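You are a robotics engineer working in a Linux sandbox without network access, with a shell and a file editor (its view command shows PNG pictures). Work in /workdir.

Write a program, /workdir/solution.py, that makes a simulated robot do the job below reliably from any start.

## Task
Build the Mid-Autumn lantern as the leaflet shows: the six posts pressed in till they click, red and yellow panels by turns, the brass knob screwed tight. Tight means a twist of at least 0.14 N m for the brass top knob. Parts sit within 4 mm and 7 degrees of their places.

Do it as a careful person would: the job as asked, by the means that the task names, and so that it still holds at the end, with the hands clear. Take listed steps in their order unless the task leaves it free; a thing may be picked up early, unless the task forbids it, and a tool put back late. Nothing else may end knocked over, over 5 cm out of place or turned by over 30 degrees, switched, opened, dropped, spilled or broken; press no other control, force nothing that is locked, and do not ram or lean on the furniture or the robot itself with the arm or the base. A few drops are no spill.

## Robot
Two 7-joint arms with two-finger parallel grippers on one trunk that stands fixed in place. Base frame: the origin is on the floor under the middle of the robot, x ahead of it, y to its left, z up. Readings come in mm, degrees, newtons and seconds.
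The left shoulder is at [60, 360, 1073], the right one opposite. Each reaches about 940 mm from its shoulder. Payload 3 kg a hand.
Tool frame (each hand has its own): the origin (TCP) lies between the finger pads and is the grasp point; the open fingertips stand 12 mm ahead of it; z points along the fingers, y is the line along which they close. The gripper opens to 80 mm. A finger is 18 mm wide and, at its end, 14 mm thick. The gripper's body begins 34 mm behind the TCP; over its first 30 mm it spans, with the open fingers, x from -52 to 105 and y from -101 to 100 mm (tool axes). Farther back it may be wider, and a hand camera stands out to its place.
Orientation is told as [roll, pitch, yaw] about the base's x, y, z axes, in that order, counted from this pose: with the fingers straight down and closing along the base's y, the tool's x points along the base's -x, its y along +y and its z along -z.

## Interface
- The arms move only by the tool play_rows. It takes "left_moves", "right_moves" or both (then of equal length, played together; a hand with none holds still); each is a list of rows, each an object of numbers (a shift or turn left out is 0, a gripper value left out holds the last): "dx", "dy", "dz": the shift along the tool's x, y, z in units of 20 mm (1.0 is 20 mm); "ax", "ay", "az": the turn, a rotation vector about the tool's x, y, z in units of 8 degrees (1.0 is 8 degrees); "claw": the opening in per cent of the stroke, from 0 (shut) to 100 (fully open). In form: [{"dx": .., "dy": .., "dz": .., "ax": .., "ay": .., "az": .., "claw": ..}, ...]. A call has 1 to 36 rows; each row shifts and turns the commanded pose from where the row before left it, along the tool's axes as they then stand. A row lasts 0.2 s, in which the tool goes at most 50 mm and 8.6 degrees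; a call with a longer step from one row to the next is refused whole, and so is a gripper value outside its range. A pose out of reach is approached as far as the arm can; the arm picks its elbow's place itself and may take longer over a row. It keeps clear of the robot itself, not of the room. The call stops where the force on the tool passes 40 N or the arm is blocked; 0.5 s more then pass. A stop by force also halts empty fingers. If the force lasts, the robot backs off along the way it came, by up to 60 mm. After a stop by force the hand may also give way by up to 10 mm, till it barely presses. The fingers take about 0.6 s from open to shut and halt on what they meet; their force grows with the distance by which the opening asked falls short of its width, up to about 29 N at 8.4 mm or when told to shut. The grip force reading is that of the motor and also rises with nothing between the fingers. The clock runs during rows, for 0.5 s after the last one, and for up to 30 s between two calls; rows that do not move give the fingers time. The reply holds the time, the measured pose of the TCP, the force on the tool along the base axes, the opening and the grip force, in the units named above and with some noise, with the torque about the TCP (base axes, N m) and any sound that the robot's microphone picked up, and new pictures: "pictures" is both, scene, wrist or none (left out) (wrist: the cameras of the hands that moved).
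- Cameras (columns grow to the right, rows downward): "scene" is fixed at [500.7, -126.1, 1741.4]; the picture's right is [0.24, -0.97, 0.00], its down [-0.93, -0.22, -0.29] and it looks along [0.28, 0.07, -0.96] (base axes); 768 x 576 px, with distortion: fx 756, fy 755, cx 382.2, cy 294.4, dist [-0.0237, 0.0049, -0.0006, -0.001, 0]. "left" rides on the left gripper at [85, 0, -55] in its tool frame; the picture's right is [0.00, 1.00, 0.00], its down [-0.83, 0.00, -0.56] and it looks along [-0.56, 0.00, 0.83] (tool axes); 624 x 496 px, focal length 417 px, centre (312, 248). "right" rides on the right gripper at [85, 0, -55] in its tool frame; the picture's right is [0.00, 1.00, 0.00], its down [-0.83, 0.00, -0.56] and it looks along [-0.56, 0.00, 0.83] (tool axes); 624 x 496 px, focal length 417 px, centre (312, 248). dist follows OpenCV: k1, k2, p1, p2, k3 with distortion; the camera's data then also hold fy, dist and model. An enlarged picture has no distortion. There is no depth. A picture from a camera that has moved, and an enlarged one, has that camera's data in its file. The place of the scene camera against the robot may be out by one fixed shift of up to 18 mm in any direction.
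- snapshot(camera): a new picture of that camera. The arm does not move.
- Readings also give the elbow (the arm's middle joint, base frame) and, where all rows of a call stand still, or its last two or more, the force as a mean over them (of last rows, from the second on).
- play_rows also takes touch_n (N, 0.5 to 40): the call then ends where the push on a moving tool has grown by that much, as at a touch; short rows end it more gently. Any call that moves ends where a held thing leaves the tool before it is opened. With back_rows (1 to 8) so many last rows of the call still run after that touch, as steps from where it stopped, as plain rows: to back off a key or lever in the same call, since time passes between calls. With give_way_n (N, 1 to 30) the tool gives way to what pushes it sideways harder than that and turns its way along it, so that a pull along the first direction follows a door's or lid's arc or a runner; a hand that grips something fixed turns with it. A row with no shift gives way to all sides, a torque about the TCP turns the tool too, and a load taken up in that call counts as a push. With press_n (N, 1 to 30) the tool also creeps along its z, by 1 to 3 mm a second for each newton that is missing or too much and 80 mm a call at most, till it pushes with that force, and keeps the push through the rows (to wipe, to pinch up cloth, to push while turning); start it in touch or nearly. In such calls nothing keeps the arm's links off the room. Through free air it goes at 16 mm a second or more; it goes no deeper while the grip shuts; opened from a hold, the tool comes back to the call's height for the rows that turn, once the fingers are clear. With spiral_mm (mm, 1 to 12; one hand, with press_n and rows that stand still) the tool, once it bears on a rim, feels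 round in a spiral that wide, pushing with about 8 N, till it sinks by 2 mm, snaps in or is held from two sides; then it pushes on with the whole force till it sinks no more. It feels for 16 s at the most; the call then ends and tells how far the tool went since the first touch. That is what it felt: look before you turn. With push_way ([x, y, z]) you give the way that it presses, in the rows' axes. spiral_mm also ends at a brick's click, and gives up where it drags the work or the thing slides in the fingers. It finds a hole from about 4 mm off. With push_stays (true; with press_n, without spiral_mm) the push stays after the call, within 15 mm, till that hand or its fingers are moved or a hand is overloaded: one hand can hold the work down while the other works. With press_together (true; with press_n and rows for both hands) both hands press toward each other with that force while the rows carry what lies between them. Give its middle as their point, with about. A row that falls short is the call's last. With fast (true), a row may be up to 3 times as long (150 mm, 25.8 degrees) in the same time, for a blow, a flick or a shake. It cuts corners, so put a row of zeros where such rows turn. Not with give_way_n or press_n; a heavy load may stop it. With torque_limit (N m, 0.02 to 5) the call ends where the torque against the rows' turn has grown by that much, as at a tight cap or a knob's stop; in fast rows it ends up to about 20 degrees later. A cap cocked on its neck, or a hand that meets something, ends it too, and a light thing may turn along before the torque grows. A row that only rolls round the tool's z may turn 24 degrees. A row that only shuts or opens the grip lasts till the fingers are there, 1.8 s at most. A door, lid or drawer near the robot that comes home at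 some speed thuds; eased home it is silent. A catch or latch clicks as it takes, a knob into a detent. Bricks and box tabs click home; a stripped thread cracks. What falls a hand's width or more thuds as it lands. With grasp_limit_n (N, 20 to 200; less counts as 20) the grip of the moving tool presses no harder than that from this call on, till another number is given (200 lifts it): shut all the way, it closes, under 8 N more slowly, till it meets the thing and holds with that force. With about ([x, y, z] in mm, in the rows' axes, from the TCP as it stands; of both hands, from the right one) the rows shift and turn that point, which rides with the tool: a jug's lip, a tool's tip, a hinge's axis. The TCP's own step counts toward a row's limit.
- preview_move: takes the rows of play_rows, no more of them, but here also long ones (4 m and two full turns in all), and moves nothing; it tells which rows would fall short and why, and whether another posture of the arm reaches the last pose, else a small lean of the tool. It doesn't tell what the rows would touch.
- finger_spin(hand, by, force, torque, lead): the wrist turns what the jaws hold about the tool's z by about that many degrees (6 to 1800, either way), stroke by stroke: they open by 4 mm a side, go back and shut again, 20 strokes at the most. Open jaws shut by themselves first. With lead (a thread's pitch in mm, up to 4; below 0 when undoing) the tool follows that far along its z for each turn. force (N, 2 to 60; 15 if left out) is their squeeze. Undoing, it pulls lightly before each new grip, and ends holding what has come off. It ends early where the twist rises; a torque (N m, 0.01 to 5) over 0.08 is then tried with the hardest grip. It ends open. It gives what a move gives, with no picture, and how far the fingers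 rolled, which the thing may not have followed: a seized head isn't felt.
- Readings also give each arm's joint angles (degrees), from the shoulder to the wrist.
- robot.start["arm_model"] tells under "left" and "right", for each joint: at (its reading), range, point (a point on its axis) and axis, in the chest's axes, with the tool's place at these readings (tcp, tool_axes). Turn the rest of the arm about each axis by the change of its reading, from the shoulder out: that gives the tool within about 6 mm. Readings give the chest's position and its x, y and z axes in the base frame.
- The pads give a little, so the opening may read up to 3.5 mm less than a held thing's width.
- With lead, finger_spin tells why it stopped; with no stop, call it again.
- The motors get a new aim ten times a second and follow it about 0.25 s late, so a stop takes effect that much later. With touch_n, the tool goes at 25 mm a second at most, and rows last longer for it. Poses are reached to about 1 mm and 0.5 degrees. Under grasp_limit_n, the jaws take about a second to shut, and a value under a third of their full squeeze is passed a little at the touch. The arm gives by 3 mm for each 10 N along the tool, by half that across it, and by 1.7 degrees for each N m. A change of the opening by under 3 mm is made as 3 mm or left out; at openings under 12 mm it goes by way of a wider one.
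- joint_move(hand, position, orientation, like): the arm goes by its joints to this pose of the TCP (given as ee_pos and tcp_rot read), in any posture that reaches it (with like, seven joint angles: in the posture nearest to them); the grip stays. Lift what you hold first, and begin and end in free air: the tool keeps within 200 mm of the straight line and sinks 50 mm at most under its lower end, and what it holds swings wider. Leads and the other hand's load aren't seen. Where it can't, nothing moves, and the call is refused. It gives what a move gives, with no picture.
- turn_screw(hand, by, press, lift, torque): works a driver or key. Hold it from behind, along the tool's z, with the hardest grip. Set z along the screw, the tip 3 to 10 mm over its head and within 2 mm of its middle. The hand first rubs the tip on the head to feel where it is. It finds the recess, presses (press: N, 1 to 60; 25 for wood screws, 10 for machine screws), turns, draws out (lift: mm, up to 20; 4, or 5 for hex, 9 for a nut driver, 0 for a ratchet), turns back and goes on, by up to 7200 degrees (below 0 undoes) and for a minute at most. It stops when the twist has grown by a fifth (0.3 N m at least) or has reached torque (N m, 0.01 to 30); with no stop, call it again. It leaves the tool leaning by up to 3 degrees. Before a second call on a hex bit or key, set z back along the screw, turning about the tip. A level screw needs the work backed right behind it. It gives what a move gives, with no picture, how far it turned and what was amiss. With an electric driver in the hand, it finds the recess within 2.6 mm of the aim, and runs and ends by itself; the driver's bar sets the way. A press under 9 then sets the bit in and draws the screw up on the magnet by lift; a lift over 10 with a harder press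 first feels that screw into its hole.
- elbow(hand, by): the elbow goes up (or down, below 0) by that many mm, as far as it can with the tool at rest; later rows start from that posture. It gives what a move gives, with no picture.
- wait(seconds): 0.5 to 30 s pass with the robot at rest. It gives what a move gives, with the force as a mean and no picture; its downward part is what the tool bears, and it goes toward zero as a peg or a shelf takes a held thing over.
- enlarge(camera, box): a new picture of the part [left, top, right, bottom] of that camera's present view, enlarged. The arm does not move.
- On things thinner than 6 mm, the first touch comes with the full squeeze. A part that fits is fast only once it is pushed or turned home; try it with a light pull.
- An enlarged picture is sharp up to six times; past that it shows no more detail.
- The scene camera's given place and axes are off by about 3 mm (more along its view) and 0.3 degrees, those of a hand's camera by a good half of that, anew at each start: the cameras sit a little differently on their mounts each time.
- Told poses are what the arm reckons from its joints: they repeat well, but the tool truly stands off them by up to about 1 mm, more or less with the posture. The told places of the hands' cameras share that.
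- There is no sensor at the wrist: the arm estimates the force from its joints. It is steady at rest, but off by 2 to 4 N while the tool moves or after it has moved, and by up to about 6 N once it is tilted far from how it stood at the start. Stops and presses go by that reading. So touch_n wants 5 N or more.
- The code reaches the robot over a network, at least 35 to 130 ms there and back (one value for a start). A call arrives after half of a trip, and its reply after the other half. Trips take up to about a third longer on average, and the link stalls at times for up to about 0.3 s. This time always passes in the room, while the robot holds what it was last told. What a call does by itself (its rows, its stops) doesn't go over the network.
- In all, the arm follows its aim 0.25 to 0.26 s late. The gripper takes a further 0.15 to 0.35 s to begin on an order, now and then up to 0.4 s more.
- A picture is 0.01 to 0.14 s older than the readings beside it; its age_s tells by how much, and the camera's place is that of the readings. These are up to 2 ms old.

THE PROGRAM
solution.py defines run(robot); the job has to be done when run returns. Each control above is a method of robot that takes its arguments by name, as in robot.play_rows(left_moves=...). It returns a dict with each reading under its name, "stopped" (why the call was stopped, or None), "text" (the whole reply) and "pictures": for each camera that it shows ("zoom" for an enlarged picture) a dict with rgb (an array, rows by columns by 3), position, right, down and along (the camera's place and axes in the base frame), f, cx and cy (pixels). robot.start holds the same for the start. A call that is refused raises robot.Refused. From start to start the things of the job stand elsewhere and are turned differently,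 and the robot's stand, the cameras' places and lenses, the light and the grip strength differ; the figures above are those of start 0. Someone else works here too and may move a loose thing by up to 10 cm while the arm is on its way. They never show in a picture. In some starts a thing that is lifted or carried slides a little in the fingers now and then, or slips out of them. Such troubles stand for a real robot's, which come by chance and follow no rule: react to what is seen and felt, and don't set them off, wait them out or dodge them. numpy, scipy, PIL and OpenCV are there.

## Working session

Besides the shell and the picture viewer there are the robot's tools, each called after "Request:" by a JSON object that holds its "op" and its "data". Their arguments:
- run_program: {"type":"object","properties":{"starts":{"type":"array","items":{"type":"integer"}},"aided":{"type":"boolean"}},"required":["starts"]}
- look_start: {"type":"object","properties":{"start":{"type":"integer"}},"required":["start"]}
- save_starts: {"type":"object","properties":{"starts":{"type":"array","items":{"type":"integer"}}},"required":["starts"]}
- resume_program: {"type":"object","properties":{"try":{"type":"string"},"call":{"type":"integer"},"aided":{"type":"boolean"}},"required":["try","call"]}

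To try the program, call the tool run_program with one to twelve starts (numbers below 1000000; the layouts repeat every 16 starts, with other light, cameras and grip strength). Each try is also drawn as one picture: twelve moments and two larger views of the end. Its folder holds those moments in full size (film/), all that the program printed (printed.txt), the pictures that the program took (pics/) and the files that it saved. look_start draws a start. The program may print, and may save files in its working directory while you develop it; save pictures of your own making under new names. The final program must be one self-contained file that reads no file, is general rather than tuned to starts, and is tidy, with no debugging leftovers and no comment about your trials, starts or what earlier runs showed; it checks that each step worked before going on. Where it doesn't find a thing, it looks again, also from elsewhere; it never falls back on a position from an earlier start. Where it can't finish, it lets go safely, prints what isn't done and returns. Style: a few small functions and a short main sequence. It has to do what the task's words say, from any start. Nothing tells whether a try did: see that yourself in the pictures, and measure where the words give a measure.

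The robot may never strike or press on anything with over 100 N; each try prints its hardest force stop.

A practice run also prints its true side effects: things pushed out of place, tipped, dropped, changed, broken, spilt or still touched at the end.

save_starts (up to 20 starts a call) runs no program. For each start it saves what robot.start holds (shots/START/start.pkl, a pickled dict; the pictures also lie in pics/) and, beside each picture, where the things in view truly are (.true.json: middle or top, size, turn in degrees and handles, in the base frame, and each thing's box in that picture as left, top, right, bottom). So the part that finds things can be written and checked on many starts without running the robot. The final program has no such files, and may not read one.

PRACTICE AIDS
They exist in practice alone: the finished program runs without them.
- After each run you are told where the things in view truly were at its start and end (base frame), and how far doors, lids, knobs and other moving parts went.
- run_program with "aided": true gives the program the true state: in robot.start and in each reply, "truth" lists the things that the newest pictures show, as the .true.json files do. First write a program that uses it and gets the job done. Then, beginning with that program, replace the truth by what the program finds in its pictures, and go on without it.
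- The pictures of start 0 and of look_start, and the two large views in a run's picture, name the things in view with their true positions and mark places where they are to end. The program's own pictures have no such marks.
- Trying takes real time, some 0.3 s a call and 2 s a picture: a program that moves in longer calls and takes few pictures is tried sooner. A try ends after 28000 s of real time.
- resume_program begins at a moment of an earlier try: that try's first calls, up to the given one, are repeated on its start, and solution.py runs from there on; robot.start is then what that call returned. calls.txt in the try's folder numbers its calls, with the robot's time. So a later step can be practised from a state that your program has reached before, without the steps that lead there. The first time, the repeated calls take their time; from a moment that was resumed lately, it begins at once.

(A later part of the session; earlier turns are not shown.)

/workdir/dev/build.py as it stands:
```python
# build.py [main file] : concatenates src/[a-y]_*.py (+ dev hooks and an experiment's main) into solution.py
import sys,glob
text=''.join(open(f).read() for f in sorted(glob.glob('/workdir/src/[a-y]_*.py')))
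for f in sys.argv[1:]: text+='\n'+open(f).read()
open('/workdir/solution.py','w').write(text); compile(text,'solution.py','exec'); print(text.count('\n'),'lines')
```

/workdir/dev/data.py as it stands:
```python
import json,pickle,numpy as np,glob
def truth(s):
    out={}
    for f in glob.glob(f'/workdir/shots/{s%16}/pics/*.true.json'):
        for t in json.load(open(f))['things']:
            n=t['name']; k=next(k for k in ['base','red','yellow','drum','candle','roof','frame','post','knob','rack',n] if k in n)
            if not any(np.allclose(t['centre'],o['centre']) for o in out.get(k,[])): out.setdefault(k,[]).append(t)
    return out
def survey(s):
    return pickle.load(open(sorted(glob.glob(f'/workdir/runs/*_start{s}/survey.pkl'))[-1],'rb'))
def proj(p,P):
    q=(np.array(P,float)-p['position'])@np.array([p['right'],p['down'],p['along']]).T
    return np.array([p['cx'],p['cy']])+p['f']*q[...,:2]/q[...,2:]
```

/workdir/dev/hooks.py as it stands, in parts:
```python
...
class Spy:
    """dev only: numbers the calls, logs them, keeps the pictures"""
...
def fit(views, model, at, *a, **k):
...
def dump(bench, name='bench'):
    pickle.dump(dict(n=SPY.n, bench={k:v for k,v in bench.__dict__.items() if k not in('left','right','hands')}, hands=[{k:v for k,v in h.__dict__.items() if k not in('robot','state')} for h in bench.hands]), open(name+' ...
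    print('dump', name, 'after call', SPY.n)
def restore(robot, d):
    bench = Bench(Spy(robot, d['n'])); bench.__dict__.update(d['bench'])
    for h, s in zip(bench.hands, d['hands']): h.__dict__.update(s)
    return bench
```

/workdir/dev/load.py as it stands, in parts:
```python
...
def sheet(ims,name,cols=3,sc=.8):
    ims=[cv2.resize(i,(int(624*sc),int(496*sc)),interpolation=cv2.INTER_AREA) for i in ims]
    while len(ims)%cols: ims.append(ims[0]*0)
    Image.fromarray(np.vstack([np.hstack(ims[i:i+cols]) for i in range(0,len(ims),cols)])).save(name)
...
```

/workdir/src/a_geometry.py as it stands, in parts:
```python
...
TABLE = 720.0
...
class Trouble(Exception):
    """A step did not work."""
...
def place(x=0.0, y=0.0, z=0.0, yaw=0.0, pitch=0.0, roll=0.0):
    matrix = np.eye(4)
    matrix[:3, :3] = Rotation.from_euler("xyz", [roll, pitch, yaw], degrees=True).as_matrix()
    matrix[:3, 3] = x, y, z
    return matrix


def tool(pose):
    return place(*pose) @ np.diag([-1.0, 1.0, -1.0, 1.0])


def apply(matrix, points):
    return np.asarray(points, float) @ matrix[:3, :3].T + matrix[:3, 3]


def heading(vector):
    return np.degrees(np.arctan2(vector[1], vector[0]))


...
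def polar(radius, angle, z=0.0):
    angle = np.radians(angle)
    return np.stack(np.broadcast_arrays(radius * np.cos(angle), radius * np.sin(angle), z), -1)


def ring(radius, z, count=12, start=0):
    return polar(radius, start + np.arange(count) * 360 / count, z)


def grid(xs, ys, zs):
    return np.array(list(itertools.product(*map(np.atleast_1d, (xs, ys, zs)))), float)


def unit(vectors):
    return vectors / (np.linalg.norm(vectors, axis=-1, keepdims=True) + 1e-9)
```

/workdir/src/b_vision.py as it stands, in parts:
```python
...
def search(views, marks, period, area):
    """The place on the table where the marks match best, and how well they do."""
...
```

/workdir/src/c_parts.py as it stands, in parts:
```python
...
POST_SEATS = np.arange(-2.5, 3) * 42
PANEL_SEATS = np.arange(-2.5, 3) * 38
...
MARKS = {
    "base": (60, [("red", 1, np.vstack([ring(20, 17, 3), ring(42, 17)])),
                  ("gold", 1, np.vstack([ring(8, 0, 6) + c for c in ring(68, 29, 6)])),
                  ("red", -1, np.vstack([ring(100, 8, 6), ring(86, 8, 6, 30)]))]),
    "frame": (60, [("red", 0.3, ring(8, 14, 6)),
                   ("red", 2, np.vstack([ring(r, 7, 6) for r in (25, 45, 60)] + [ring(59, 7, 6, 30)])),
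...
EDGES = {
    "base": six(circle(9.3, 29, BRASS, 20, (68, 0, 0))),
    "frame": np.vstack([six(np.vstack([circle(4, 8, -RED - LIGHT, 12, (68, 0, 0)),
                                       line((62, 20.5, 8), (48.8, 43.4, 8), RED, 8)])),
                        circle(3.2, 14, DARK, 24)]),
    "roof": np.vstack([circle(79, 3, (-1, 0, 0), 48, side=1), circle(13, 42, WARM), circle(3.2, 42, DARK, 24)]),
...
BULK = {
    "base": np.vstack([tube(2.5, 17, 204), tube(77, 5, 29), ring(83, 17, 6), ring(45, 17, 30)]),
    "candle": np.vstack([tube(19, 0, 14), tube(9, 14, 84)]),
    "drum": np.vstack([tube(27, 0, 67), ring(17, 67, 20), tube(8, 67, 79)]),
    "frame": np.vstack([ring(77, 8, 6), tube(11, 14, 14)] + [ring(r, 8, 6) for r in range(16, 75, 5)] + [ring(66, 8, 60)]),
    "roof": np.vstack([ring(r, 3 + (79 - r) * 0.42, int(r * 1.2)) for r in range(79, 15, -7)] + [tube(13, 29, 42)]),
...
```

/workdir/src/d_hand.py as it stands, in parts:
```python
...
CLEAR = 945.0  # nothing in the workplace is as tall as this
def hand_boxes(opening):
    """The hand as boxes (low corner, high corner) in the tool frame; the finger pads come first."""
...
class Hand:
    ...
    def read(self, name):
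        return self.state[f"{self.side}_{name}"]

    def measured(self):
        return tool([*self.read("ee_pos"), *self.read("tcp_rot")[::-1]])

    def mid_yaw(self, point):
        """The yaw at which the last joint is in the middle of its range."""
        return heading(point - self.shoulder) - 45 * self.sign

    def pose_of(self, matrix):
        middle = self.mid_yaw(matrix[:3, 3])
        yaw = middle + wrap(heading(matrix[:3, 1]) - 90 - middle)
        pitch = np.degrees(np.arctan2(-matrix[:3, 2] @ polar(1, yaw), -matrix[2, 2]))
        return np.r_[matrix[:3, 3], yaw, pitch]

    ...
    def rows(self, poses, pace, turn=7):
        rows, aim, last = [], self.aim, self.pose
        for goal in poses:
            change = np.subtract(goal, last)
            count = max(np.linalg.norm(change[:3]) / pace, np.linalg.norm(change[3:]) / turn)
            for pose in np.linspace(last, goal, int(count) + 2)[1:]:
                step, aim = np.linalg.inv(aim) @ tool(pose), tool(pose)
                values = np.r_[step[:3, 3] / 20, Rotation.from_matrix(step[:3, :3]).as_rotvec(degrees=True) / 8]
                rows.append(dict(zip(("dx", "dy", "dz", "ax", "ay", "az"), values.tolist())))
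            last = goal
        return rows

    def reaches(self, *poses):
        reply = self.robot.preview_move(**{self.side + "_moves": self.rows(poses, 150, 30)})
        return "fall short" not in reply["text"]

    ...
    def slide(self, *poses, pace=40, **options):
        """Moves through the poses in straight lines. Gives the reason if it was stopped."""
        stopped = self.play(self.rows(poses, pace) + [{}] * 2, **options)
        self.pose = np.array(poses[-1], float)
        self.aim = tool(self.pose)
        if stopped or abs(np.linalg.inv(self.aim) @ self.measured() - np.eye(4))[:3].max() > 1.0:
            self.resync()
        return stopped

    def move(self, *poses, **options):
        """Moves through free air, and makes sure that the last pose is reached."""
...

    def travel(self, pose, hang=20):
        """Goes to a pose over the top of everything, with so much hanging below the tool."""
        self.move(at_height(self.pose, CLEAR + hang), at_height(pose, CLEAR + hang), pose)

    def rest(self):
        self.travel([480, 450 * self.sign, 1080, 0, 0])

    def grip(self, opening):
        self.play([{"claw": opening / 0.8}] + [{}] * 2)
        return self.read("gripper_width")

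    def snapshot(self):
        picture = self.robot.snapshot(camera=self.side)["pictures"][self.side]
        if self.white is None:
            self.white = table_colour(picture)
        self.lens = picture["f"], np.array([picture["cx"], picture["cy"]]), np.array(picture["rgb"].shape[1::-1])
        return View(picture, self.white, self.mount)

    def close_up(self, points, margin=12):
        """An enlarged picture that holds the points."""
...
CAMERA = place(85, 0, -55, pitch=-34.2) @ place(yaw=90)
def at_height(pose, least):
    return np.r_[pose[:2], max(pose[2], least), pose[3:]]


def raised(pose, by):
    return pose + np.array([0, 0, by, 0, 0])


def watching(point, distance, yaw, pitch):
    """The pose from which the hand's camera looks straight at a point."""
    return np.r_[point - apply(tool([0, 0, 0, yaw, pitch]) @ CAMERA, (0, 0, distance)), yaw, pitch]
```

View /workdir/tmp/m.png

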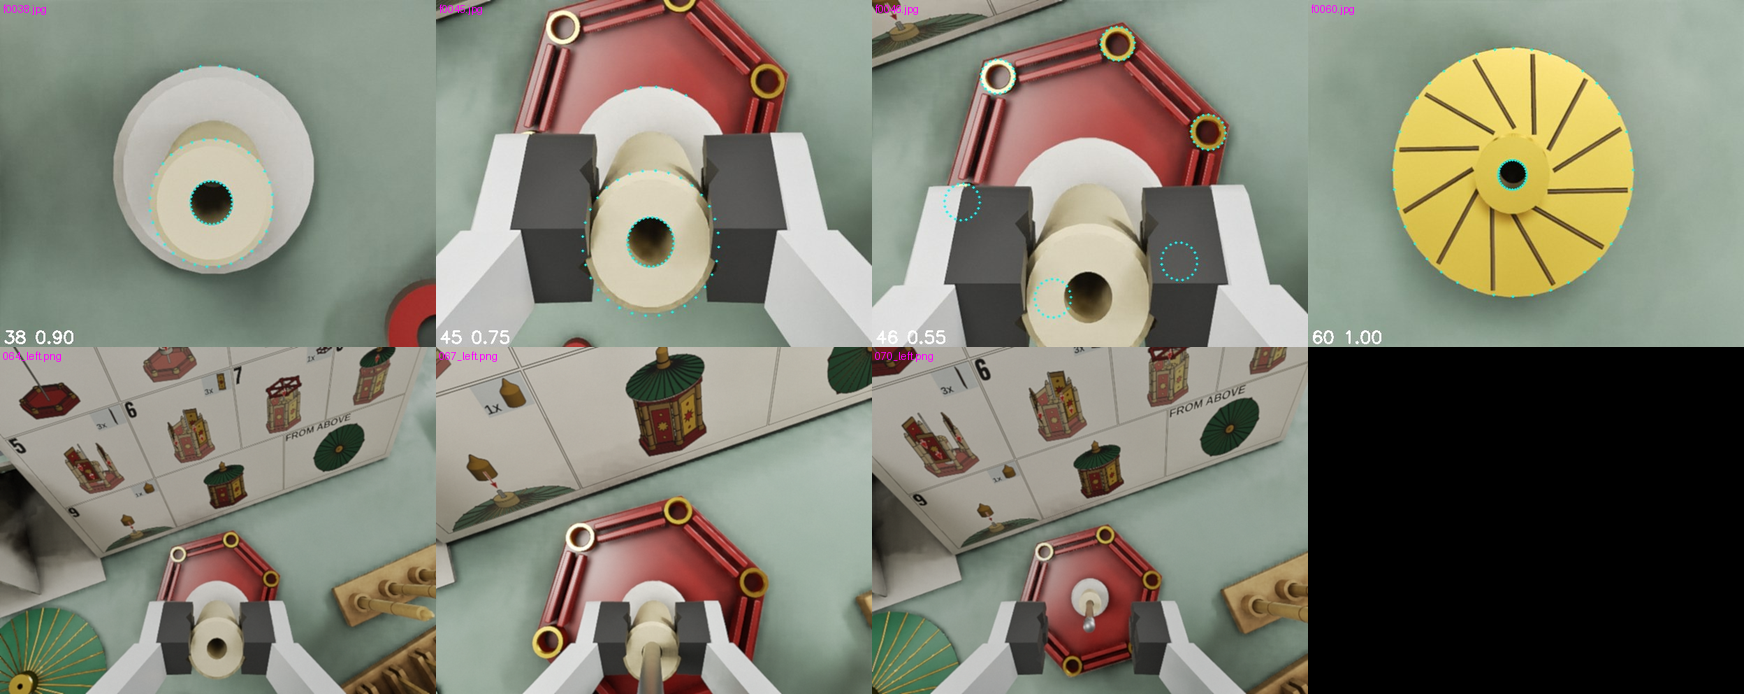

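```bash
cd /workdir
python - <<'E'
s=open('src/d_hand.py').read()
s=s.replace('''        if stopped or abs(np.linalg.inv(self.aim) @ self.measured() - np.eye(4))[:3].max() > 1.0:
''','''        off = np.linalg.inv(self.aim) @ self.measured() - np.eye(4)
        if stopped or np.linalg.norm(off[:, 3]) > 1.8 or abs(off[:3, :3]).max() > 0.009:
''')
s=s.replace('''    def grip(self''','''    def fingers(self):
        """Points all over the fingers."""
        boxes = hand_boxes(self.read("gripper_width"))[:6]
        return apply(self.measured(), np.vstack([grid(*np.linspace(low, high, 5).T) for low, high in boxes]))

    def grip(self''')
open('src/d_hand.py','w').write(s)
E
cat > src/e_bench.py <<'E'

# ---------------------------------------------------------------- the workplace

WHOLE_TABLE = (570, 900), (-540, 500)


def kind(name):
    return name.rstrip("0123456789 ")


class Bench:
    """The hands, and each thing with its place on what carries it: the table, a hand or another thing."""

    def __init__(self, robot):
        self.left, self.right = self.hands = Hand(robot, "left"), Hand(robot, "right")
        self.things, self.fence = {}, np.zeros((0, 3))

    def origin(self, carrier):
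        if carrier is None:
            return np.eye(4)
        return getattr(self, carrier).measured() if carrier in ("left", "right") else self.where(carrier)

    def where(self, name):
        carrier, at = self.things[name]
        return self.origin(carrier) @ at

    def note(self, name, at, carrier=None):
        self.things[name] = carrier, np.linalg.inv(self.origin(carrier)) @ at

    def cloud(self, *without):
        """Points all over the things, but for the named ones and what they carry."""
        names = [name for name, (carrier, _) in self.things.items() if name not in without and carrier not in without]
        return np.vstack([self.fence] + [apply(self.where(name), BULK[kind(name)]) for name in names])

    def use(self, hand):
        """Gets the other hand out of the way."""
        other = self.left if hand is self.right else self.right
        if other.pose[1] * other.sign < 440 or other.pose[0] > 490:
            other.rest()
        return hand

    def overview(self, hand, y):
        self.use(hand).travel([600, y, 1085, 0, 10])
        hand.grip(80)
        return hand.snapshot()

    def survey(self):
        return [self.overview(hand, y) for hand, y in
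                ((self.right, -330), (self.right, -90), (self.left, 50), (self.left, 290))]


def unhidden(model, at, eye, cloud):
    """The edges that no point of the cloud hides from the eye."""
    sight, cloud = apply(at, model[:, :3]) - eye, cloud - eye
    along = unit(sight) @ cloud.T
    hides = ((cloud ** 2).sum(1) - along ** 2 < 10) & (along < np.linalg.norm(sight, axis=1)[:, None] - 8)
    return model[~hides.any(1)]


def measure(bench, hand, name, play, window=4.0):
    """Fits a thing in a close-up from where the hand stands. Gives its place and the share that agrees."""
    at, model = bench.where(name), EDGES[kind(name)]
    view = hand.close_up(apply(at, model[:, :3]), 8 + model[:, 6].max())
    others = [apply(bench.where(other), BULK[kind(other)]) for other in bench.things if other != name]
    model = unhidden(model, at, view.eye, np.vstack(others + [hand.fingers()]))
    return fit([view], model, at, play, window) if len(model) > 15 else (at, 0.0)


def find_all(bench):
    views = bench.survey()
    for name in ("base", "frame", "roof", "drum", "candle", "post rack", "panel rack"):
        period, marks = MARKS[name]
        at, score = search(views, marks, period, WHOLE_TABLE)
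        bench.note(name, at)
        print(name, at[:2, 3], score)
    at, score = max((search([v], MARKS["knob"][1], 1, WHOLE_TABLE) for v in views), key=lambda r: r[1])
    bench.note("lying knob", at)
    for i in range(6):
        bench.things[f"post {i}"] = "post rack", place(0, POST_SEATS[i], 12)
        bench.things[f"panel {i}"] = "panel rack", place(0, PANEL_SEATS[i], 12)
    cloud = bench.cloud()
    (_, right, _), (back, left, _) = cloud.min(0) - 30, cloud.max(0) + (12, 40, 0)
    bench.fence = np.vstack([grid(back, np.arange(right, left, 12), np.arange(TABLE, 1000, 12)),
                             grid(np.arange(560, back, 12), (right, left), np.arange(TABLE, TABLE + 90, 12))])
    return views


def calibrate(bench, hand, name):
    """Finds how the camera sits on the hand, from pictures of a thing taken all round."""
    at, views, mount = bench.where(name), [], np.zeros(6)
    middle = bench.use(hand).mid_yaw(at[:3, 3])
    turns = (-125, 5, 370), (-45, 30, 430), (45, 0, 370), (125, 30, 350)
    for turn, pitch, distance in turns:
        poses = [watching(at[:3, 3], distance, middle + turn, p) for p in (pitch, 20, 10, 0, -10, 40)]
        hand.travel(max(poses, key=lambda pose: min(hand.ease(pose), 15)))
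        views.append(hand.close_up(apply(at, ring(80, 15))))
    at, _ = fit(views, EDGES[name], at, (9, 9, 0, 0, 0, 4), 7)
    at, agree = fit(views, EDGES[name], at, (3, 3, 0.5, 0, 0, 2), 4, mount)
    print(hand.side, "mount", mount.round(2), agree, at[:3, 3].round(2), heading(at[:, 0]))
    hand.mount = mount
    bench.note(name, at)


def find_knob(bench, hand):
    """Looks straight down on the lying knob to see which way it points."""
    at = bench.where("lying knob")
    bench.use(hand).travel(watching(at[:3, 3], 340, heading(at[:3, 3] - hand.shoulder) + 180 * -hand.sign, 34))
    view = hand.close_up(apply(at, ring(40, 11)))
    at, score = search([view], MARKS["lying knob"][1], 360, [(c - 25, c + 25) for c in at[:2, 3]])
    print("knob", at[:2, 3], heading(at[:, 0]), score)
    bench.note("lying knob", at)

E
cat > src/f_carry.py <<'E'

# ---------------------------------------------------------------- picking up and putting down

# name: (turn after which it looks the same, spare opening, holds).
# A hold is the pose of the hand on the thing and the width between the pads.
HOLDS = {
    "candle": (15, 20, [(0, 0, 79, 0, pitch, 16) for pitch in (45, 55)]),
    "drum": (15, 20, [(0, 0, 84, 0, pitch, 15) for pitch in (45, 55)]),
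    "base": (360, 25, [(0, 0, 190, yaw, pitch, 4.7) for pitch in (20, -20, 35, -35) for yaw in range(0, 360, 20)]),
    "frame": (60, 20, [(0, 0, 20.5, 30, 0, 21)]),
    "roof": (15, 20, [(0, 0, 43 + abs(pitch) / 10, 0, pitch, 25) for pitch in (0, 12, -12, 22, -22)]),
    "post": (15, 14, [(0, 0, 111, 0, pitch, 12) for pitch in (0, 12, -12, 22, -22, 30, -30)]),
    "panel": (180, 13, [(0, 0, 114, 0, 0, 3.2)]),
    "lying knob": (360, 16, [(0, 0, 14.5, yaw, 0, 21) for yaw in (0, 180)] + [(6.5, 0, 14.5, yaw, 0, 31) for yaw in (90, 270)]),
}
ON_TABLE = 5, 5, 0, 0, 0, 3
IN_HAND = 3, 0.3, 3, 0.2, 3, 0.5


def clearance(pose, opening, cloud):
    """The least distance from the hand to the points and to the table."""
    boxes = hand_boxes(opening)
    local = apply(np.linalg.inv(tool(pose)), cloud[np.hypot(*(cloud[:, :2] - pose[:2]).T) < 220])[:, None]
    outside = np.maximum(boxes[:, 0] - local, local - boxes[:, 1])
    gaps = np.linalg.norm(np.maximum(outside, 0), axis=2) + np.minimum(outside.max(2), 0)
    up = tool(pose)[2, :3]
    lowest = pose[2] + np.minimum(boxes[6:, 0] * up, boxes[6:, 1] * up).sum(1).min()
    return min(gaps.min(initial=99), lowest - TABLE)


def ranked(hand, name, at, hold, cloud):
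    """All ways to stand the hand on a thing with this hold, the best first: (merit, pose)."""
    period, spare, _ = HOLDS[kind(name)]
    ways = []
    for turn in range(0, 360, period):
        pose = hand.pose_of(at @ place(yaw=turn) @ tool(hold[:5]))
        ease = min(hand.ease(pose), hand.ease(at_height(pose, CLEAR + hold[2] * (name != "base"))))
        if ease > 0:
            ways.append((min(clearance(pose, hold[5] + spare, cloud), ease / 2, 10) + min(ease, 120) / 100, pose))
    return sorted(ways, key=lambda way: -way[0])


def plan(bench, name, goals, hands):
    """Chooses a hand, its hold, and its poses where the thing is and at one of the goals."""
    cloud, plans = bench.cloud(name), []
    for hand, hold in itertools.product(hands, HOLDS[kind(name)][2]):
        starts = ranked(hand, name, bench.where(name), hold, cloud)
        ends = [way for goal in goals if starts for way in ranked(hand, name, goal, hold, cloud)]
        ends.sort(key=lambda way: -way[0])
        if ends:
            plans.append((min(starts[0][0], ends[0][0]) - abs(hold[4]) / 10, hand, hold, starts, ends))
    for merit, hand, hold, *both in sorted(plans, key=lambda entry: -entry[0])[:12]:
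        usable = lambda pose: bench.use(hand).reaches(at_height(pose, CLEAR + hold[2] * (name != "base")), pose)
        poses = [next((pose for merit, pose in ways if merit > 0 and usable(pose)), None) for ways in both]
        if all(pose is not None for pose in poses):
            print("plan", name, hand.side, hold, round(merit, 1), *poses)
            return hand, hold, *poses
    raise Trouble(f"no way to carry the {name}")


def pick(bench, name, hand, hold, pose):
    """Looks at the thing from above, grips it and lifts it a little."""
    bench.use(hand).travel(at_height(pose, CLEAR + 10))
    bench.note(name, hand.planned(pose) @ np.linalg.inv(tool(hold[:5])), bench.things[name][0])
    if kind(name) in EDGES:
        at, agree = measure(bench, hand, name, ON_TABLE, 5)
        pose = hand.pose_of(at @ tool(hold[:5]))
    at = tool(pose) @ np.linalg.inv(tool(hold[:5]))
    hand.grip(hold[5] + HOLDS[kind(name)][1])
    hand.move(raised(pose, 32))
    hand.move(pose, touch_n=8)
    width = hand.grip(0)
    print("picked", name, width)
    bench.note(name, at, hand.side)


def let_go(bench, hand, name, carrier=None):
    at = bench.where(name)
    hand.grip(hand.read("gripper_width") + HOLDS[kind(name)][1])
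    bench.note(name, at, carrier)
    hand.move(at_height(hand.pose, CLEAR + 10))


def free_spots(bench, views, radius, wish, without=(), avoid=None):
    """Bare places on the table that are wide enough, the nearest to the wish first."""
    spots = grid(np.arange(600, 850, 10), np.arange(-400, 450, 10), TABLE)
    spots = spots[np.argsort(np.hypot(*(spots[:, :2] - wish).T))]
    cloud = np.vstack([bench.cloud(*without)] + ([] if avoid is None else [avoid]))
    for spot in spots:
        gaps = np.hypot(*(cloud[:, :2] - spot[:2]).T) - 20 * (cloud[:, 2] > TABLE + 100)
        if gaps.min() > radius + 8:
            yield spot

E
sed -i 's/hand.planned(pose)/tool(pose)/' src/f_carry.py
cat > dev/x3.py <<'E'
def thread(bench,name,z):
    hand,hold,src,dst=plan(bench,name,[bench.where('base')@place(z=42)],[bench.left])
    pick(bench,name,hand,hold,src)
    hand.travel(at_height(dst,CLEAR+hold[2]))
    at,ag=measure(bench,hand,name,IN_HAND,3); 
    base,ag=measure(bench,hand,'base',ON_TABLE); bench.note('base',base)
    dst[:3]=apply(base,(0,0,hold[2]+42))
    hand.move(at_height(dst,924+hold[2]+6))
    print(hand.slide(raised(hand.pose,-25),touch_n=7), hand.pose)
    print(hand.slide(dst,pace=15), hand.pose)
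    let_go(bench,hand,name); bench.things[name]='base',place(z=z)
    at,ag=measure(bench,hand,name,(3,3,5,0,0,0),4); base,ag=measure(bench,hand,'base',ON_TABLE); bench.note('base',base); print(name,'sits at',(np.linalg.inv(base)@at)[:3,3])
def park(bench,name,spots,hands,yaws=(0,)):
    for spot in list(spots)[:60:6]:
        try: hand,hold,src,dst=plan(bench,name,[place(*spot,y) for y in yaws],hands); break
        except Trouble as e: print(e,spot)
    pick(bench,name,hand,hold,src)
    if name=='base': hand.move(raised(hand.pose,15)); hand.move(raised(dst,15),pace=20)
    else: hand.travel(raised(dst,20),hang=30)
    print(hand.slide(raised(dst,-0.5),touch_n=7))
    let_go(bench,hand,name)
def run(robot):
    bench=Bench(Spy(robot))
    views=find_all(bench)
    calibrate(bench,bench.left,'frame')
    thread(bench,'candle',17); thread(bench,'drum',37)
    dump(bench,'b1')
    site=next(free_spots(bench,views,83,(650,-40),('frame','lying knob','base'))); print('site',site)
    keep=ring(88,0,100)+site
    park(bench,'frame',free_spots(bench,views,78,(640,230),('frame',),np.vstack([keep,site])),[bench.left])
    find_knob(bench,bench.right)
    park(bench,'lying knob',free_spots(bench,views,25,(620,130),('lying knob',),np.vstack([keep,ring(50,0,50)+site,site])),bench.hands,range(0,360,45))
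    dump(bench,'b2')
    park(bench,'base',[site],[bench.right],[heading(bench.where('base')[:,0])])
    calibrate(bench,bench.right,'base')
    dump(bench,'b3')
E
python dev/build.py dev/hooks.py dev/x3.py
```

```text
751 lines
```

Request:
{"op": "run_program", "data": {"starts": [0]}}

```text
start 0: the program crashed; ended at 53 s after 43 calls; force stops 0; side effects: none; picture: runs/011_start0/film.png
truly, at the start (base frame, mm): lantern base middle [824.0, -41.0, 822.0], turned -94.0 degrees; red silk panel middle [626.0, -97.0, 790.0], turned 9.0 degrees; yellow silk panel middle [644.0, -207.0, 790.0], turned 9.0 degrees; red silk panel middle [632.0, -132.0, 790.0], turned 9.0 degrees; shadow drum middle [664.0, 267.0, 759.0], turned 13.0 degrees; yellow silk panel middle [650.0, -244.0, 790.0], turned 9.0 degrees; red silk panel middle [638.0, -169.0, 790.0], turned 9.0 degrees; yellow silk panel middle [657.0, -284.0, 790.0], turned 9.0 degrees; green lantern roof middle [805.0, 195.0, 741.0], turned -90.0 degrees; electric candle middle [674.0, 192.0, 762.0], turned 8.0 degrees; six-sided top frame middle [655.0, 75.0, 727.0], turned -90.0 degrees; bamboo post middle [755.0, -202.0, 797.0], turned 3.0 degrees; bamboo post middle [757.0, -244.0, 797.0], turned 3.0 degrees; bamboo post middle [759.0, -286.0, 797.0], turned 3.0 degrees; bamboo post middle [761.0, -328.0, 797.0], turned 3.0 degrees; bamboo post middle [763.0, -370.0, 797.0], turned 3.0 degrees
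truly, at the end (base frame, mm): lantern base middle [824.0, -41.0, 822.0], turned -94.0 degrees; red silk panel middle [626.0, -97.0, 790.0], turned 9.0 degrees; yellow silk panel middle [644.0, -207.0, 790.0], turned 9.0 degrees; red silk panel middle [632.0, -132.0, 790.0], turned 9.0 degrees; shadow drum middle [664.0, 267.0, 759.0], turned 13.0 degrees; yellow silk panel middle [650.0, -244.0, 790.0], turned 9.0 degrees; red silk panel middle [638.0, -169.0, 790.0], turned 9.0 degrees; yellow silk panel middle [657.0, -284.0, 790.0], turned 9.0 degrees; green lantern roof middle [805.0, 195.0, 741.0], turned -90.0 degrees; electric candle middle [674.0, 192.0, 762.0], turned 8.0 degrees; six-sided top frame middle [655.0, 75.0, 727.0], turned -90.0 degrees; bamboo post middle [755.0, -202.0, 797.0], turned 3.0 degrees; bamboo post middle [757.0, -244.0, 797.0], turned 3.0 degrees; bamboo post middle [759.0, -286.0, 797.0], turned 3.0 degrees; bamboo post middle [761.0, -328.0, 797.0], turned 3.0 degrees; bamboo post middle [763.0, -370.0, 797.0], turned 3.0 degrees
base [823.2 -42.5] 0.9551991808601407
frame [653.8  72.5] 1.0000000016055124
roof [808.8 193.2] 0.8699736826715465
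drum [666.2 264.3] 0.9273693246185464
candle [673.7 190.7] 0.9080593850877549
post rack [ 759.3 -305.7] 0.9502250104020037
panel rack [ 640. -190.] 0.7836401428435864
left mount [ 2.05 -0.83 -2.09 -0.01  0.29 -0.54] 0.9878472222222222 [655.07  75.02 720.17] 29.508425895192683
Traceback (most recent call last):
  File "solution.py", line 741, in run
    thread(bench,'candle',17); thread(bench,'drum',37)
    ~~~~~~^^^^^^^^^^^^^^^^^^^
  File "solution.py", line 717, in thread
    hand,hold,src,dst=plan(bench,name,[bench.where('base')@place(z=42)],[bench.left])
                      ~~~~^^^^^^^^^^^^^^^^^^^^^^^^^^^^^^^^^^^^^^^^^^^^^^^^^^^^^^^^^^^
  File "solution.py", line 637, in plan
    raise Trouble(f"no way to carry the {name}")
<run_path>.Trouble: no way to carry the candle
```

```bash
cd /workdir; sed -n 14,60p runs/011_start0/log.txt | cut -c1-230
```

```text
14 l snapshot 0 {'camera': 'left'}  [1.4s]
15 l play_rows 32 {} t36.8 [750.7, 44.8, 981.8] [-0.1, 4.9, 164.4] F[0.7, 0.5, -0.3] w79.9 g0.0 q[4.7, 44.6, 29.7, 71.9, -23.8, 64.4, -159.8]  [] [16.3s]
16 l enlarge 0 {'camera': 'left', 'box': [194, 154, 429, 340]}  [1.2s]
17 l play_rows 16 {} t40.7 [647.2, 58.4, 1058.9] [0.1, 30.1, -115.6] F[0.2, 0.8, -0.7] w79.9 g0.0 q[23.7, 23.8, 13.9, 90.0, -36.2, 76.4, -67.2]  [] [4.7s]
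18 l enlarge 0 {'camera': 'left', 'box': [196, 156, 427, 340]}  [0.8s]
19 l play_rows 18 {} t45.3 [543.5, 125.4, 971.8] [-0.1, -0.1, -26.0] F[0.1, 0.4, -0.2] w79.9 g0.0 q[16.9, 5.4, 9.1, 127.6, -1.0, 46.9, 0.6]  [] [5.0s]
20 l enlarge 0 {'camera': 'left', 'box': [198, 155, 427, 337]}  [1.1s]
21 l play_rows 17 {} t49.5 [666.0, 88.6, 979.4] [0.2, 29.9, 54.1] F[-1.0, 0.9, -0.5] w79.9 g0.1 q[13.1, 31.3, 4.5, 88.6, 27.1, 72.6, 60.2]  [] [4.6s]
22 l enlarge 0 {'camera': 'left', 'box': [169, 134, 454, 361]}  [0.7s]
   fit [16, 18, 20, 22] [655.48  74.87 720.  ] rpy[ 0.    0.   30.14] moved[1.68 2.37 0.  ] agree 0.36
   fit [16, 18, 20, 22] [655.07  75.02 720.17] rpy[ 0.    0.   29.51] moved[-0.4   0.14  0.17] agree 0.99
23 l preview_move 10 {} every row is in reach [1.2s]
24 l preview_move 11 {} left hand would fall short: row 2, 3, 4, 5, 6, 7, 8, 9, 10, 11 (row 2: the arm is stretched; short by 14.0 mm and 14.0 degrees; another posture of the [1.1s]
25 l preview_move 10 {} left hand would fall short: row 2, 3, 4, 5, 6, 7, 8, 9, 10 (row 2: the arm is stretched; short by 19.0 mm and 19.0 degrees; another posture of the arm [0.5s]
26 l preview_move 11 {} left hand would fall short: row 2, 3, 4, 5, 6, 7, 8, 9, 10, 11 (row 2: the arm is stretched; short by 15.0 mm and 16.0 degrees; another posture of the [0.8s]
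27 l preview_move 10 {} left hand would fall short: row 2, 3, 4, 5, 6, 7, 8, 9, 10 (row 2: the arm is stretched; short by 16.0 mm and 17.0 degrees; another posture of the arm [0.6s]
28 l preview_move 9 {} left hand would fall short: row 2, 3, 4, 5, 6, 7, 8, 9 (row 2: the arm is stretched; short by 23.0 mm and 22.0 degrees; another posture of the arm rea [0.4s]
29 l preview_move 10 {} left hand would fall short: row 3, 4 (row 3: the arm is stretched; short by 9.0 mm and 18.0 degrees; another posture of the arm reaches the last pose) [0.5s]
30 l preview_move 9 {} left hand would fall short: row 3, 4 (row 3: the arm is stretched; short by 14.0 mm and 26.0 degrees; another posture of the arm reaches the last pose [0.4s]
31 l preview_move 9 {} left hand would fall short: row 3, 4, 5 (row 3: the arm is stretched; short by 12.0 mm and 21.0 degrees; another posture of the arm reaches the last p [0.5s]
32 l preview_move 8 {} left hand would fall short: row 3, 4, 5 (row 3: the arm is stretched; short by 18.0 mm and 28.0 degrees; another posture of the arm reaches the last p [0.5s]
33 l preview_move 8 {} left hand would fall short: row 3, 4, 5, 6 (row 3: the arm is stretched; short by 16.0 mm and 23.0 degrees; another posture of the arm reaches the las [0.4s]
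34 l preview_move 10 {} left hand would fall short: row 3, 4 (row 3: the arm is stretched; short by 10.0 mm and 22.0 degrees; another posture of the arm reaches the last pose [0.5s]
35 l preview_move 7 {} left hand would fall short: row 3, 4, 5, 6 (row 3: the arm is stretched; short by 24.0 mm and 31.0 degrees; another posture of the arm reaches the las [0.5s]
36 l preview_move 7 {} left hand would fall short: row 3, 4, 5, 6, 7 (row 3: the arm is stretched; short by 21.0 mm and 25.0 degrees; another posture of the arm reaches the  [0.4s]
37 l preview_move 11 {} left hand would fall short: row 3, 4 (row 3: the arm is stretched; short by 6.0 mm and 14.0 degrees; another posture of the arm reaches the last pose) [0.6s]
38 l preview_move 3 {} every row is in reach [0.2s]
39 l preview_move 11 {} left hand would fall short: row 2, 3, 4, 5, 6, 7, 8, 9, 10, 11 (row 2: the arm is stretched; short by 15.0 mm and 17.0 degrees; another posture of the [0.9s]
40 l preview_move 10 {} left hand would fall short: row 2, 3, 4, 5, 6, 7, 8, 9, 10 (row 2: the arm is stretched; short by 19.0 mm and 22.0 degrees; another posture of the arm [0.7s]
41 l preview_move 11 {} left hand would fall short: row 2, 3, 4, 5, 6, 7, 8, 9 (row 2: the arm is stretched; short by 16.0 mm and 19.0 degrees; another posture of the arm rea [0.8s]
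42 l preview_move 10 {} left hand would fall short: row 2, 3, 4, 5, 6, 7, 8, 9, 10 (row 2: the arm is stretched; short by 18.0 mm and 19.0 degrees; another posture of the arm [0.5s]
43 l preview_move 9 {} left hand would fall short: row 2, 3, 4, 5, 6, 7, 8, 9 (row 2: the arm is stretched; short by 25.0 mm and 23.0 degrees; another posture of the arm rea [0.4s]
```

```bash
cd /workdir; cat > tmp/t5.py <<'E'
exec(open('/workdir/dev/load.py').read())
rng=np.random.default_rng(0)
P=np.vstack([ring(68,8,6),ring(0,14,1)])
def cams(spec):
    out=[]
    for yaw,pitch,dist,side,fw in spec:
        pose=watching(np.zeros(3),dist,yaw,pitch); pose[:3]+=polar(side,yaw+90)+polar(fw,yaw); out.append(tool(pose))
    return out
def pr(C,m,W):
    C=C@CAMERA; eye=C[:3,3]+C[:3,:3]@m[:3]; A=Rotation.from_rotvec(m[3:],degrees=True).as_matrix()@C[:3,:3].T; q=(W-eye)@A.T; return q[:,:2]/q[:,2:]*370
def trial(spec):
    m=rng.normal(size=6)*(1,1,1,.2,.2,.2); C=cams(spec)
    obs=[pr(c@place(*rng.normal(size=3)*.15,*rng.normal(size=3)*.025),m,P)+rng.normal(size=(7,2))*.04 for c in C]
    f=lambda x:np.r_[np.concatenate([(pr(c,x[:6],apply(place(*x[6:]),P))-o).ravel() for c,o in zip(C,obs)])*3,.15*x[:6]/(2,2,2,.5,.5,.5),.15*x[8]/.5]
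    x=least_squares(f,np.zeros(10)).x
    # error of a point seen 150 below the TCP, vertical tool
    e=[]
    for pitch,z in((0,60),(0,200),(45,150)):
        T=tool([0,0,0,0,pitch]); W=np.array([[0,0,-z]]); o=pr(T,m,W)
        e.append(np.linalg.norm(least_squares(lambda d:(pr(T,x[:6],W+[*d,0])-o).ravel(),[0,0]).x))
    return np.r_[x[:6]-m,x[9],e]
for spec in [[(-125,5,370,0,0),(-45,30,430,0,0),(45,0,370,0,0),(125,30,350,0,0)],
 [(-125,5,370,110,0),(-45,30,430,-130,0),(45,0,370,110,0),(125,30,350,-110,0)],
 [(-90,0,370,130,0),(-90,0,370,-130,0),(90,30,350,130,0),(90,30,350,-130,0)],
 [(-90,0,370,130,0),(-90,30,370,-130,0),(90,0,350,130,0),(90,30,350,-130,0)],
 [(-90,0,370,130,0),(-90,35,450,-160,0),(90,0,370,-130,0),(90,35,330,110,0)],
 [(-90,0,370,130,0),(-90,0,370,-130,0),(0,35,450,0,0),(90,0,370,0,0),(90,35,330,0,0)],
 [(-90,0,370,130,60),(-90,0,370,-130,60),(0,35,450,0,60),(90,0,370,0,60),(90,35,330,0,-40)],
 [(0,0,370,130,60),(0,0,370,-130,60),(0,35,450,0,60),(180,0,370,0,60),(180,40,330,0,-40)],
 ]:
    r=np.array([trial(spec) for _ in range(40)]); print(np.sqrt((r**2).mean(0)))
E
python tmp/t5.py
```

```text
[1.82 1.25 0.5  0.18 0.27 0.46 0.5  1.49 1.19 0.6 ]
[0.76 0.94 1.83 0.1  0.11 0.24 0.25 1.13 0.6  1.13]
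[0.16 0.22 0.27 0.04 0.03 0.04 0.05 0.23 0.16 0.18]
[0.22 0.23 0.29 0.04 0.03 0.06 0.07 0.27 0.19 0.24]
[0.32 0.35 0.43 0.04 0.04 0.04 0.04 0.4  0.21 0.33]
[0.6  0.66 0.41 0.09 0.09 0.06 0.06 0.66 0.32 0.38]
[0.53 0.87 0.39 0.12 0.09 0.06 0.06 0.79 0.29 0.44]
[0.4  0.76 0.37 0.11 0.06 0.05 0.05 0.67 0.23 0.4 ]
```

```bash
cd /workdir; python - <<'E'
s=open('src/d_hand.py').read()
a=s.index('    def travel('); b=s.index('    def rest(')
s=s[:a]+'''    def route(self, pose, hang):
        """The way over the top of everything; a long turn is made upright and well within reach."""
        start, end = at_height(self.pose, CLEAR + hang), at_height(pose, CLEAR + hang)
        swing = abs(end[3] - start[3]) > 70 and max(abs(start[4]), abs(end[4])) > 20
        if not swing and min(map(self.ease, np.linspace(start, end, 9))) >= min(self.ease(start), self.ease(end), 10) - 1:
            return start, end, pose
        inner = [np.r_[p[:2] + unit(out) * min(0, 700 - np.hypot(*out)), p[2:4], 0]
                 for p in (start, end) for out in [p[:2] - self.shoulder[:2]]]
        return start, *inner, end, pose

    def travel(self, pose, hang=10):
        self.move(*self.route(np.array(pose, float), hang))

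'''+s[b:]
s=s.replace('''            count = max(np.linalg.norm(change[:3]) / pace, np.linalg.norm(change[3:]) / turn)
            for pose in np.linspace(last, goal, int(count) + 2)[1:]:''','''            count = np.ceil(max(np.linalg.norm(change[:3]) / pace, np.linalg.norm(change[3:]) / turn))
            for pose in np.linspace(last, goal, int(count) + 1)[1:]:''')
s=s.replace('''    def reaches(self, *poses):
        reply = self.robot.preview_move(**{self.side + "_moves": self.rows(poses, 150, 30)})''','''    def reaches(self, pose, hang):
        reply = self.robot.preview_move(**{self.side + "_moves": self.rows(self.route(pose, hang), 150, 30) + [{}]})''')
open('src/d_hand.py','w').write(s)
s=open('src/f_carry.py').read()
s=s.replace('''reaches(at_height(pose, CLEAR + hold[2] * (name != "base")), pose)''','''reaches(pose, hold[2] * (name != "base"))''')
open('src/f_carry.py','w').write(s)
s=open('src/e_bench.py').read()
a=s.index('    middle = bench.use(hand).mid_yaw'); b=s.index('    at, _ = fit(views')
s=s[:a]+'''    outward = heading(at[:3, 3] - bench.use(hand).shoulder)
    for turn, pitch, distance, aside in ((10, 0, 380, 125), (10, 0, 380, -125), (-160, 30, 360, 125), (-160, 30, 360, -125)):
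        yaw = outward + turn * hand.sign
        hand.travel(watching(at[:3, 3] + polar(aside, yaw + 90), distance, yaw, pitch))
        views.append(hand.close_up(apply(at, ring(80, 15))))
'''+s[b:]
open('src/e_bench.py','w').write(s)
s=open('dev/x3.py').read()
s=s.replace("hand.travel(at_height(dst,CLEAR+hold[2]))","hand.travel(at_height(dst,CLEAR+hold[2]),hold[2])")
open('dev/x3.py','w').write(s)
E
python dev/build.py dev/hooks.py dev/x3.py
```

```text
759 lines
```

Request:
{"op": "run_program", "data": {"starts": [0]}}

```text
start 0: the program ran to its end; ended at 199 s after 111 calls; force stops 0; side effects: none; picture: runs/012_start0/film.png
truly, at the start (base frame, mm): lantern base middle [824.0, -41.0, 822.0], turned -94.0 degrees; red silk panel middle [626.0, -97.0, 790.0], turned 9.0 degrees; yellow silk panel middle [644.0, -207.0, 790.0], turned 9.0 degrees; red silk panel middle [632.0, -132.0, 790.0], turned 9.0 degrees; shadow drum middle [664.0, 267.0, 759.0], turned 13.0 degrees; yellow silk panel middle [650.0, -244.0, 790.0], turned 9.0 degrees; red silk panel middle [638.0, -169.0, 790.0], turned 9.0 degrees; yellow silk panel middle [657.0, -284.0, 790.0], turned 9.0 degrees; green lantern roof middle [805.0, 195.0, 741.0], turned -90.0 degrees; electric candle middle [674.0, 192.0, 762.0], turned 8.0 degrees; six-sided top frame middle [655.0, 75.0, 727.0], turned -90.0 degrees; bamboo post middle [755.0, -202.0, 797.0], turned 3.0 degrees; bamboo post middle [757.0, -244.0, 797.0], turned 3.0 degrees; bamboo post middle [759.0, -286.0, 797.0], turned 3.0 degrees; bamboo post middle [761.0, -328.0, 797.0], turned 3.0 degrees; bamboo post middle [763.0, -370.0, 797.0], turned 3.0 degrees
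truly, at the end (base frame, mm): lantern base middle [631.0, 20.0, 822.0], turned -94.0 degrees; red silk panel middle [626.0, -97.0, 790.0], turned 9.0 degrees; yellow silk panel middle [644.0, -207.0, 790.0], turned 9.0 degrees; red silk panel middle [632.0, -132.0, 790.0], turned 9.0 degrees; shadow drum middle [631.0, 20.0, 797.0], turned -52.0 degrees; yellow silk panel middle [650.0, -244.0, 790.0], turned 9.0 degrees; red silk panel middle [638.0, -169.0, 790.0], turned 9.0 degrees; yellow silk panel middle [657.0, -284.0, 790.0], turned 9.0 degrees; green lantern roof middle [805.0, 195.0, 741.0], turned -90.0 degrees; electric candle middle [632.0, 20.0, 778.0], turned -22.0 degrees; six-sided top frame middle [640.0, 229.0, 727.0], turned 60.0 degrees; bamboo post middle [755.0, -202.0, 797.0], turned 3.0 degrees; bamboo post middle [757.0, -244.0, 797.0], turned 3.0 degrees; bamboo post middle [759.0, -286.0, 797.0], turned 3.0 degrees; bamboo post middle [761.0, -328.0, 797.0], turned 3.0 degrees; bamboo post middle [763.0, -370.0, 797.0], turned 3.0 degrees
base [823.2 -41.2] 0.9595040908607491
frame [655.6  75. ] 1.0000000016055124
roof [808.7 193.2] 0.8683384774373085
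drum [665.6 264.3] 0.9302752762244492
candle [674.3 190.6] 0.890219458827266
post rack [ 758.1 -305.7] 0.9513720334231199
panel rack [ 642.5 -189.4] 0.7733387648328359
left mount [ 0.52 -1.32 -1.36  0.08  0.07 -0.02] 0.9305555555555556 [655.15  74.93 719.99] 30.068027753530707
plan candle left (0, 0, 79, 0, 45, 16) 4.1 [ 674.3  190.6  799.  -165.    45. ] [ 823.2  -41.2  841.  -198.1   45. ]
picked candle 15.8
None [ 823.45  -40.47  984.   -198.1    45.  ]
None [ 823.45  -40.47  841.   -198.1    45.  ]
candle sits at [-0.17  0.36 14.82]
plan drum left (0, 0, 84, 0, 45, 15) 4.1 [ 665.6  264.3  804.  -135.    45. ] [ 823.51  -40.69  846.   -199.29   45.  ]
picked drum 15.1
None [ 823.73  -40.85  989.   -199.29   45.  ]
None [ 823.73  -40.85  846.   -199.29   45.  ]
drum sits at [-0.08 -0.5  38.14]
dump b1 after call 58
site [630.  20. 720.]
plan frame left (0, 0, 20.5, 30, 0, 21) 7.6 [ 655.15   74.93  740.49 -179.93    0.  ] [640.  230.  740.5 -30.    0. ]
picked frame 20.9
None
knob [652.5 -26.9] 0.0 1.0
plan lying knob left (6.5, 0, 14.5, 270, 0, 31) 10.7 [659.  -26.9 734.5 -90.    0. ] [694.6 134.6 734.5 -45.    0. ]
picked lying knob 0.0
None
dump b2 after call 89
plan base right (0, 0, 190, 0, -20, 4.7) 8.4 [824.44 -41.7  910.    25.73 -20.  ] [630.    20.   910.    25.73 -20.  ]
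picked base 4.7
stopped in row 3 (right hand): the force on the tool changed by as much as was asked; the commanded pose now lies on the row's line, as far along as the tool got
right mount [ 1.09  1.05 -0.57  0.04 -0.14 -0.06] 0.76875 [631.17  20.29 719.96] 25.576460973419792
dump b3 after call 111
```

```bash
cd /workdir; sed -n '/^7[0-9] /,/^90 /p' runs/012_start0/log.txt | cut -c1-200 | sed -n 1,24p; ls runs/012_start0/film | tr '\n' ' '; cat > dev/views.py <<'E'
# views.py run cols scale n1 n2 ... : montage of saved views (fit overlay if any)
exec(open('/workdir/dev/load.py').read())
import os
run=sys.argv[1]; ims=[]
for n in map(int,sys.argv[4:]):
    f=glob.glob(f'/workdir/runs/{run}*/f{n:04d}.jpg')
    im=np.array(Image.open(f[0])) if f else view(run,n).raw.copy()
    if not f: cv2.putText(im,str(n),(5,490),0,.8,(255,255,255),2)
    ims.append(im)
sheet(ims,'/workdir/tmp/m.png',int(sys.argv[2]),float(sys.argv[3]))
E
ls runs/012_start0/v*.pkl | sed 's/.*v0*//;s/.pkl//' | tr '\n' ' '
```

```text
70 l play_rows 8 {} t115.4 [640.1, 229.1, 955.5] [0.0, 0.0, -29.6] F[1.2, 1.7, -1.4] w41.0 g0.0 q[1.0, 15.9, 12.2, 115.9, -4.4, 48.6, -13.9]  [] [2.0s]
71 l play_rows 10 {} t118.0 [478.9, 449.2, 1081.3] [-0.1, 0.1, 0.1] F[0.5, 0.4, -1.5] w41.0 g0.1 q[-12.0, -21.0, 0.0, 139.3, 0.0, 61.8, -11.9]  [] [3.4s]
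72 l play_rows 3 {} t119.2 [480.8, 449.3, 1079.8] [0.0, 0.1, 0.1] F[0.2, 0.0, -1.4] w41.0 g0.2 q[-12.0, -20.6, 0.0, 139.2, 0.0, 61.6, -11.9]  [] [1.6s]
73 r play_rows 36 {} t127.2 [624.5, -50.4, 966.3] [0.2, 33.9, -150.9] F[-0.3, -0.3, 1.5] w79.9 g0.1 q[21.5, 16.0, 5.7, 128.5, -11.6, 1.7, -171.0]  [] [8.9s]
74 r play_rows 1 {} t128.0 [624.6, -50.5, 966.2] [0.2, 33.9, -150.9] F[-0.3, -0.4, 1.5] w79.9 g0.1 q[21.5, 16.0, 5.8, 128.5, -11.6, 1.8, -171.0]  [] [1.4s]
75 r enlarge 0 {'camera': 'right', 'box': [228, 181, 395, 313]}  [0.8s]
76 r play_rows 36 {} t136.7 [479.7, -449.7, 1080.0] [0.0, -0.1, 0.0] F[0.9, 0.2, 0.2] w79.9 g0.1 q[-6.3, -21.0, -5.3, 139.4, -2.2, 61.5, -10.3]  [] [10.3s]
77 r play_rows 1 {} t137.5 [479.8, -449.6, 1080.0] [0.0, -0.1, 0.1] F[0.7, 0.2, 0.1] w79.9 g0.0 q[-6.3, -21.0, -5.3, 139.4, -2.2, 61.5, -10.4]  [] [1.2s]
78 l preview_move 7 {} every row is in reach [0.2s]
79 l preview_move 6 {} every row is in reach [0.2s]
80 l play_rows 16 {} t141.6 [660.2, -26.2, 953.8] [0.1, 0.2, -89.9] F[0.7, 2.1, -1.2] w41.0 g0.1 q[17.4, 37.5, 19.9, 83.9, -14.0, 61.1, -49.5]  [] [4.1s]
81 l play_rows 3 {} t142.8 [659.0, -27.8, 955.0] [0.1, 0.2, -89.9] F[0.9, 1.8, -1.6] w41.0 g0.0 q[17.6, 37.4, 20.0, 83.9, -14.0, 61.2, -49.4]  [] [1.3s]
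82 l play_rows 3 {} t144.4 [659.0, -27.7, 955.0] [0.3, -0.3, -89.9] F[0.7, 1.4, -1.4] w46.8 g0.1 q[17.3, 37.2, 20.1, 84.4, -13.7, 60.5, -49.5]  [] [2.3s]
83 l play_rows 7 {} t146.4 [659.0, -27.7, 766.9] [0.1, -0.2, -89.9] F[0.6, -0.2, -0.7] w46.8 g0.1 q[20.1, 54.5, 15.8, 83.4, -18.3, 44.5, -47.2]  [] [2.6s]
84 l play_rows 3 {'touch_n': 8} t148.7 [658.9, -27.5, 735.4] [0.1, -0.2, -89.9] F[-0.5, 1.8, -0.6] w46.8 g0.1 q[20.7, 58.3, 15.1, 81.4, -18.9, 42.6, -47.0]  [] [2.4s]
85 l play_rows 3 {} t150.3 [659.0, -27.0, 734.6] [0.1, -0.2, -89.9] F[-0.7, 1.4, -1.0] w0.0 g22.3 q[20.7, 58.4, 15.0, 81.3, -18.9, 42.5, -47.0]  [] [1.7s]
86 l play_rows 22 {} t155.3 [694.9, 134.0, 754.5] [-0.2, -0.1, -45.1] F[0.8, 0.3, 0.0] w0.0 g22.2 q[12.1, 48.8, 8.2, 95.0, -9.8, 36.9, -19.7]  [] [5.1s]
87 l play_rows 3 {'touch_n': 7} t157.2 [694.9, 134.0, 734.1] [-0.2, -0.2, -45.1] F[1.3, 1.0, 0.6] w0.0 g22.5 q[12.4, 51.4, 7.8, 93.8, -10.1, 35.5, -19.6]  [] [2.3s]
88 l play_rows 3 {} t158.8 [694.9, 134.0, 734.1] [-0.2, -0.2, -45.0] F[1.4, 1.1, 0.7] w15.8 g0.0 q[12.4, 51.4, 7.8, 93.8, -10.1, 35.5, -19.6]  [] [1.6s]
89 l play_rows 8 {} t161.0 [694.4, 134.4, 955.0] [-0.2, -0.2, -45.0] F[0.9, -0.7, -2.4] w15.8 g0.0 q[9.8, 28.7, 11.3, 96.3, -6.2, 55.6, -21.8]  [] [2.1s]
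90 l play_rows 13 {} t164.4 [480.2, 449.9, 1079.9] [-0.1, 0.0, 0.0] F[0.9, 0.7, -1.4] w15.8 g0.2 q[-8.4, -20.8, -3.5, 139.3, -1.3, 61.5, -11.0]  [] [3.9s]
00_0s.png 01_12s.png 02_38s.png 03_50s.png 04_62s.png 05_80s.png 06_94s.png 07_118s.png 08_137s.png 09_155s.png 10_183s.png 11_199s.png 4 7 11 14 16 18 20 22 26 32 33 39 40 44 50 51 57 58 62 75 94 105 107 109 111 
```

```bash
cd /workdir; python dev/views.py 012 4 0.7 75 94 105 107 109 111 33 58
```

```text
(no output)
```

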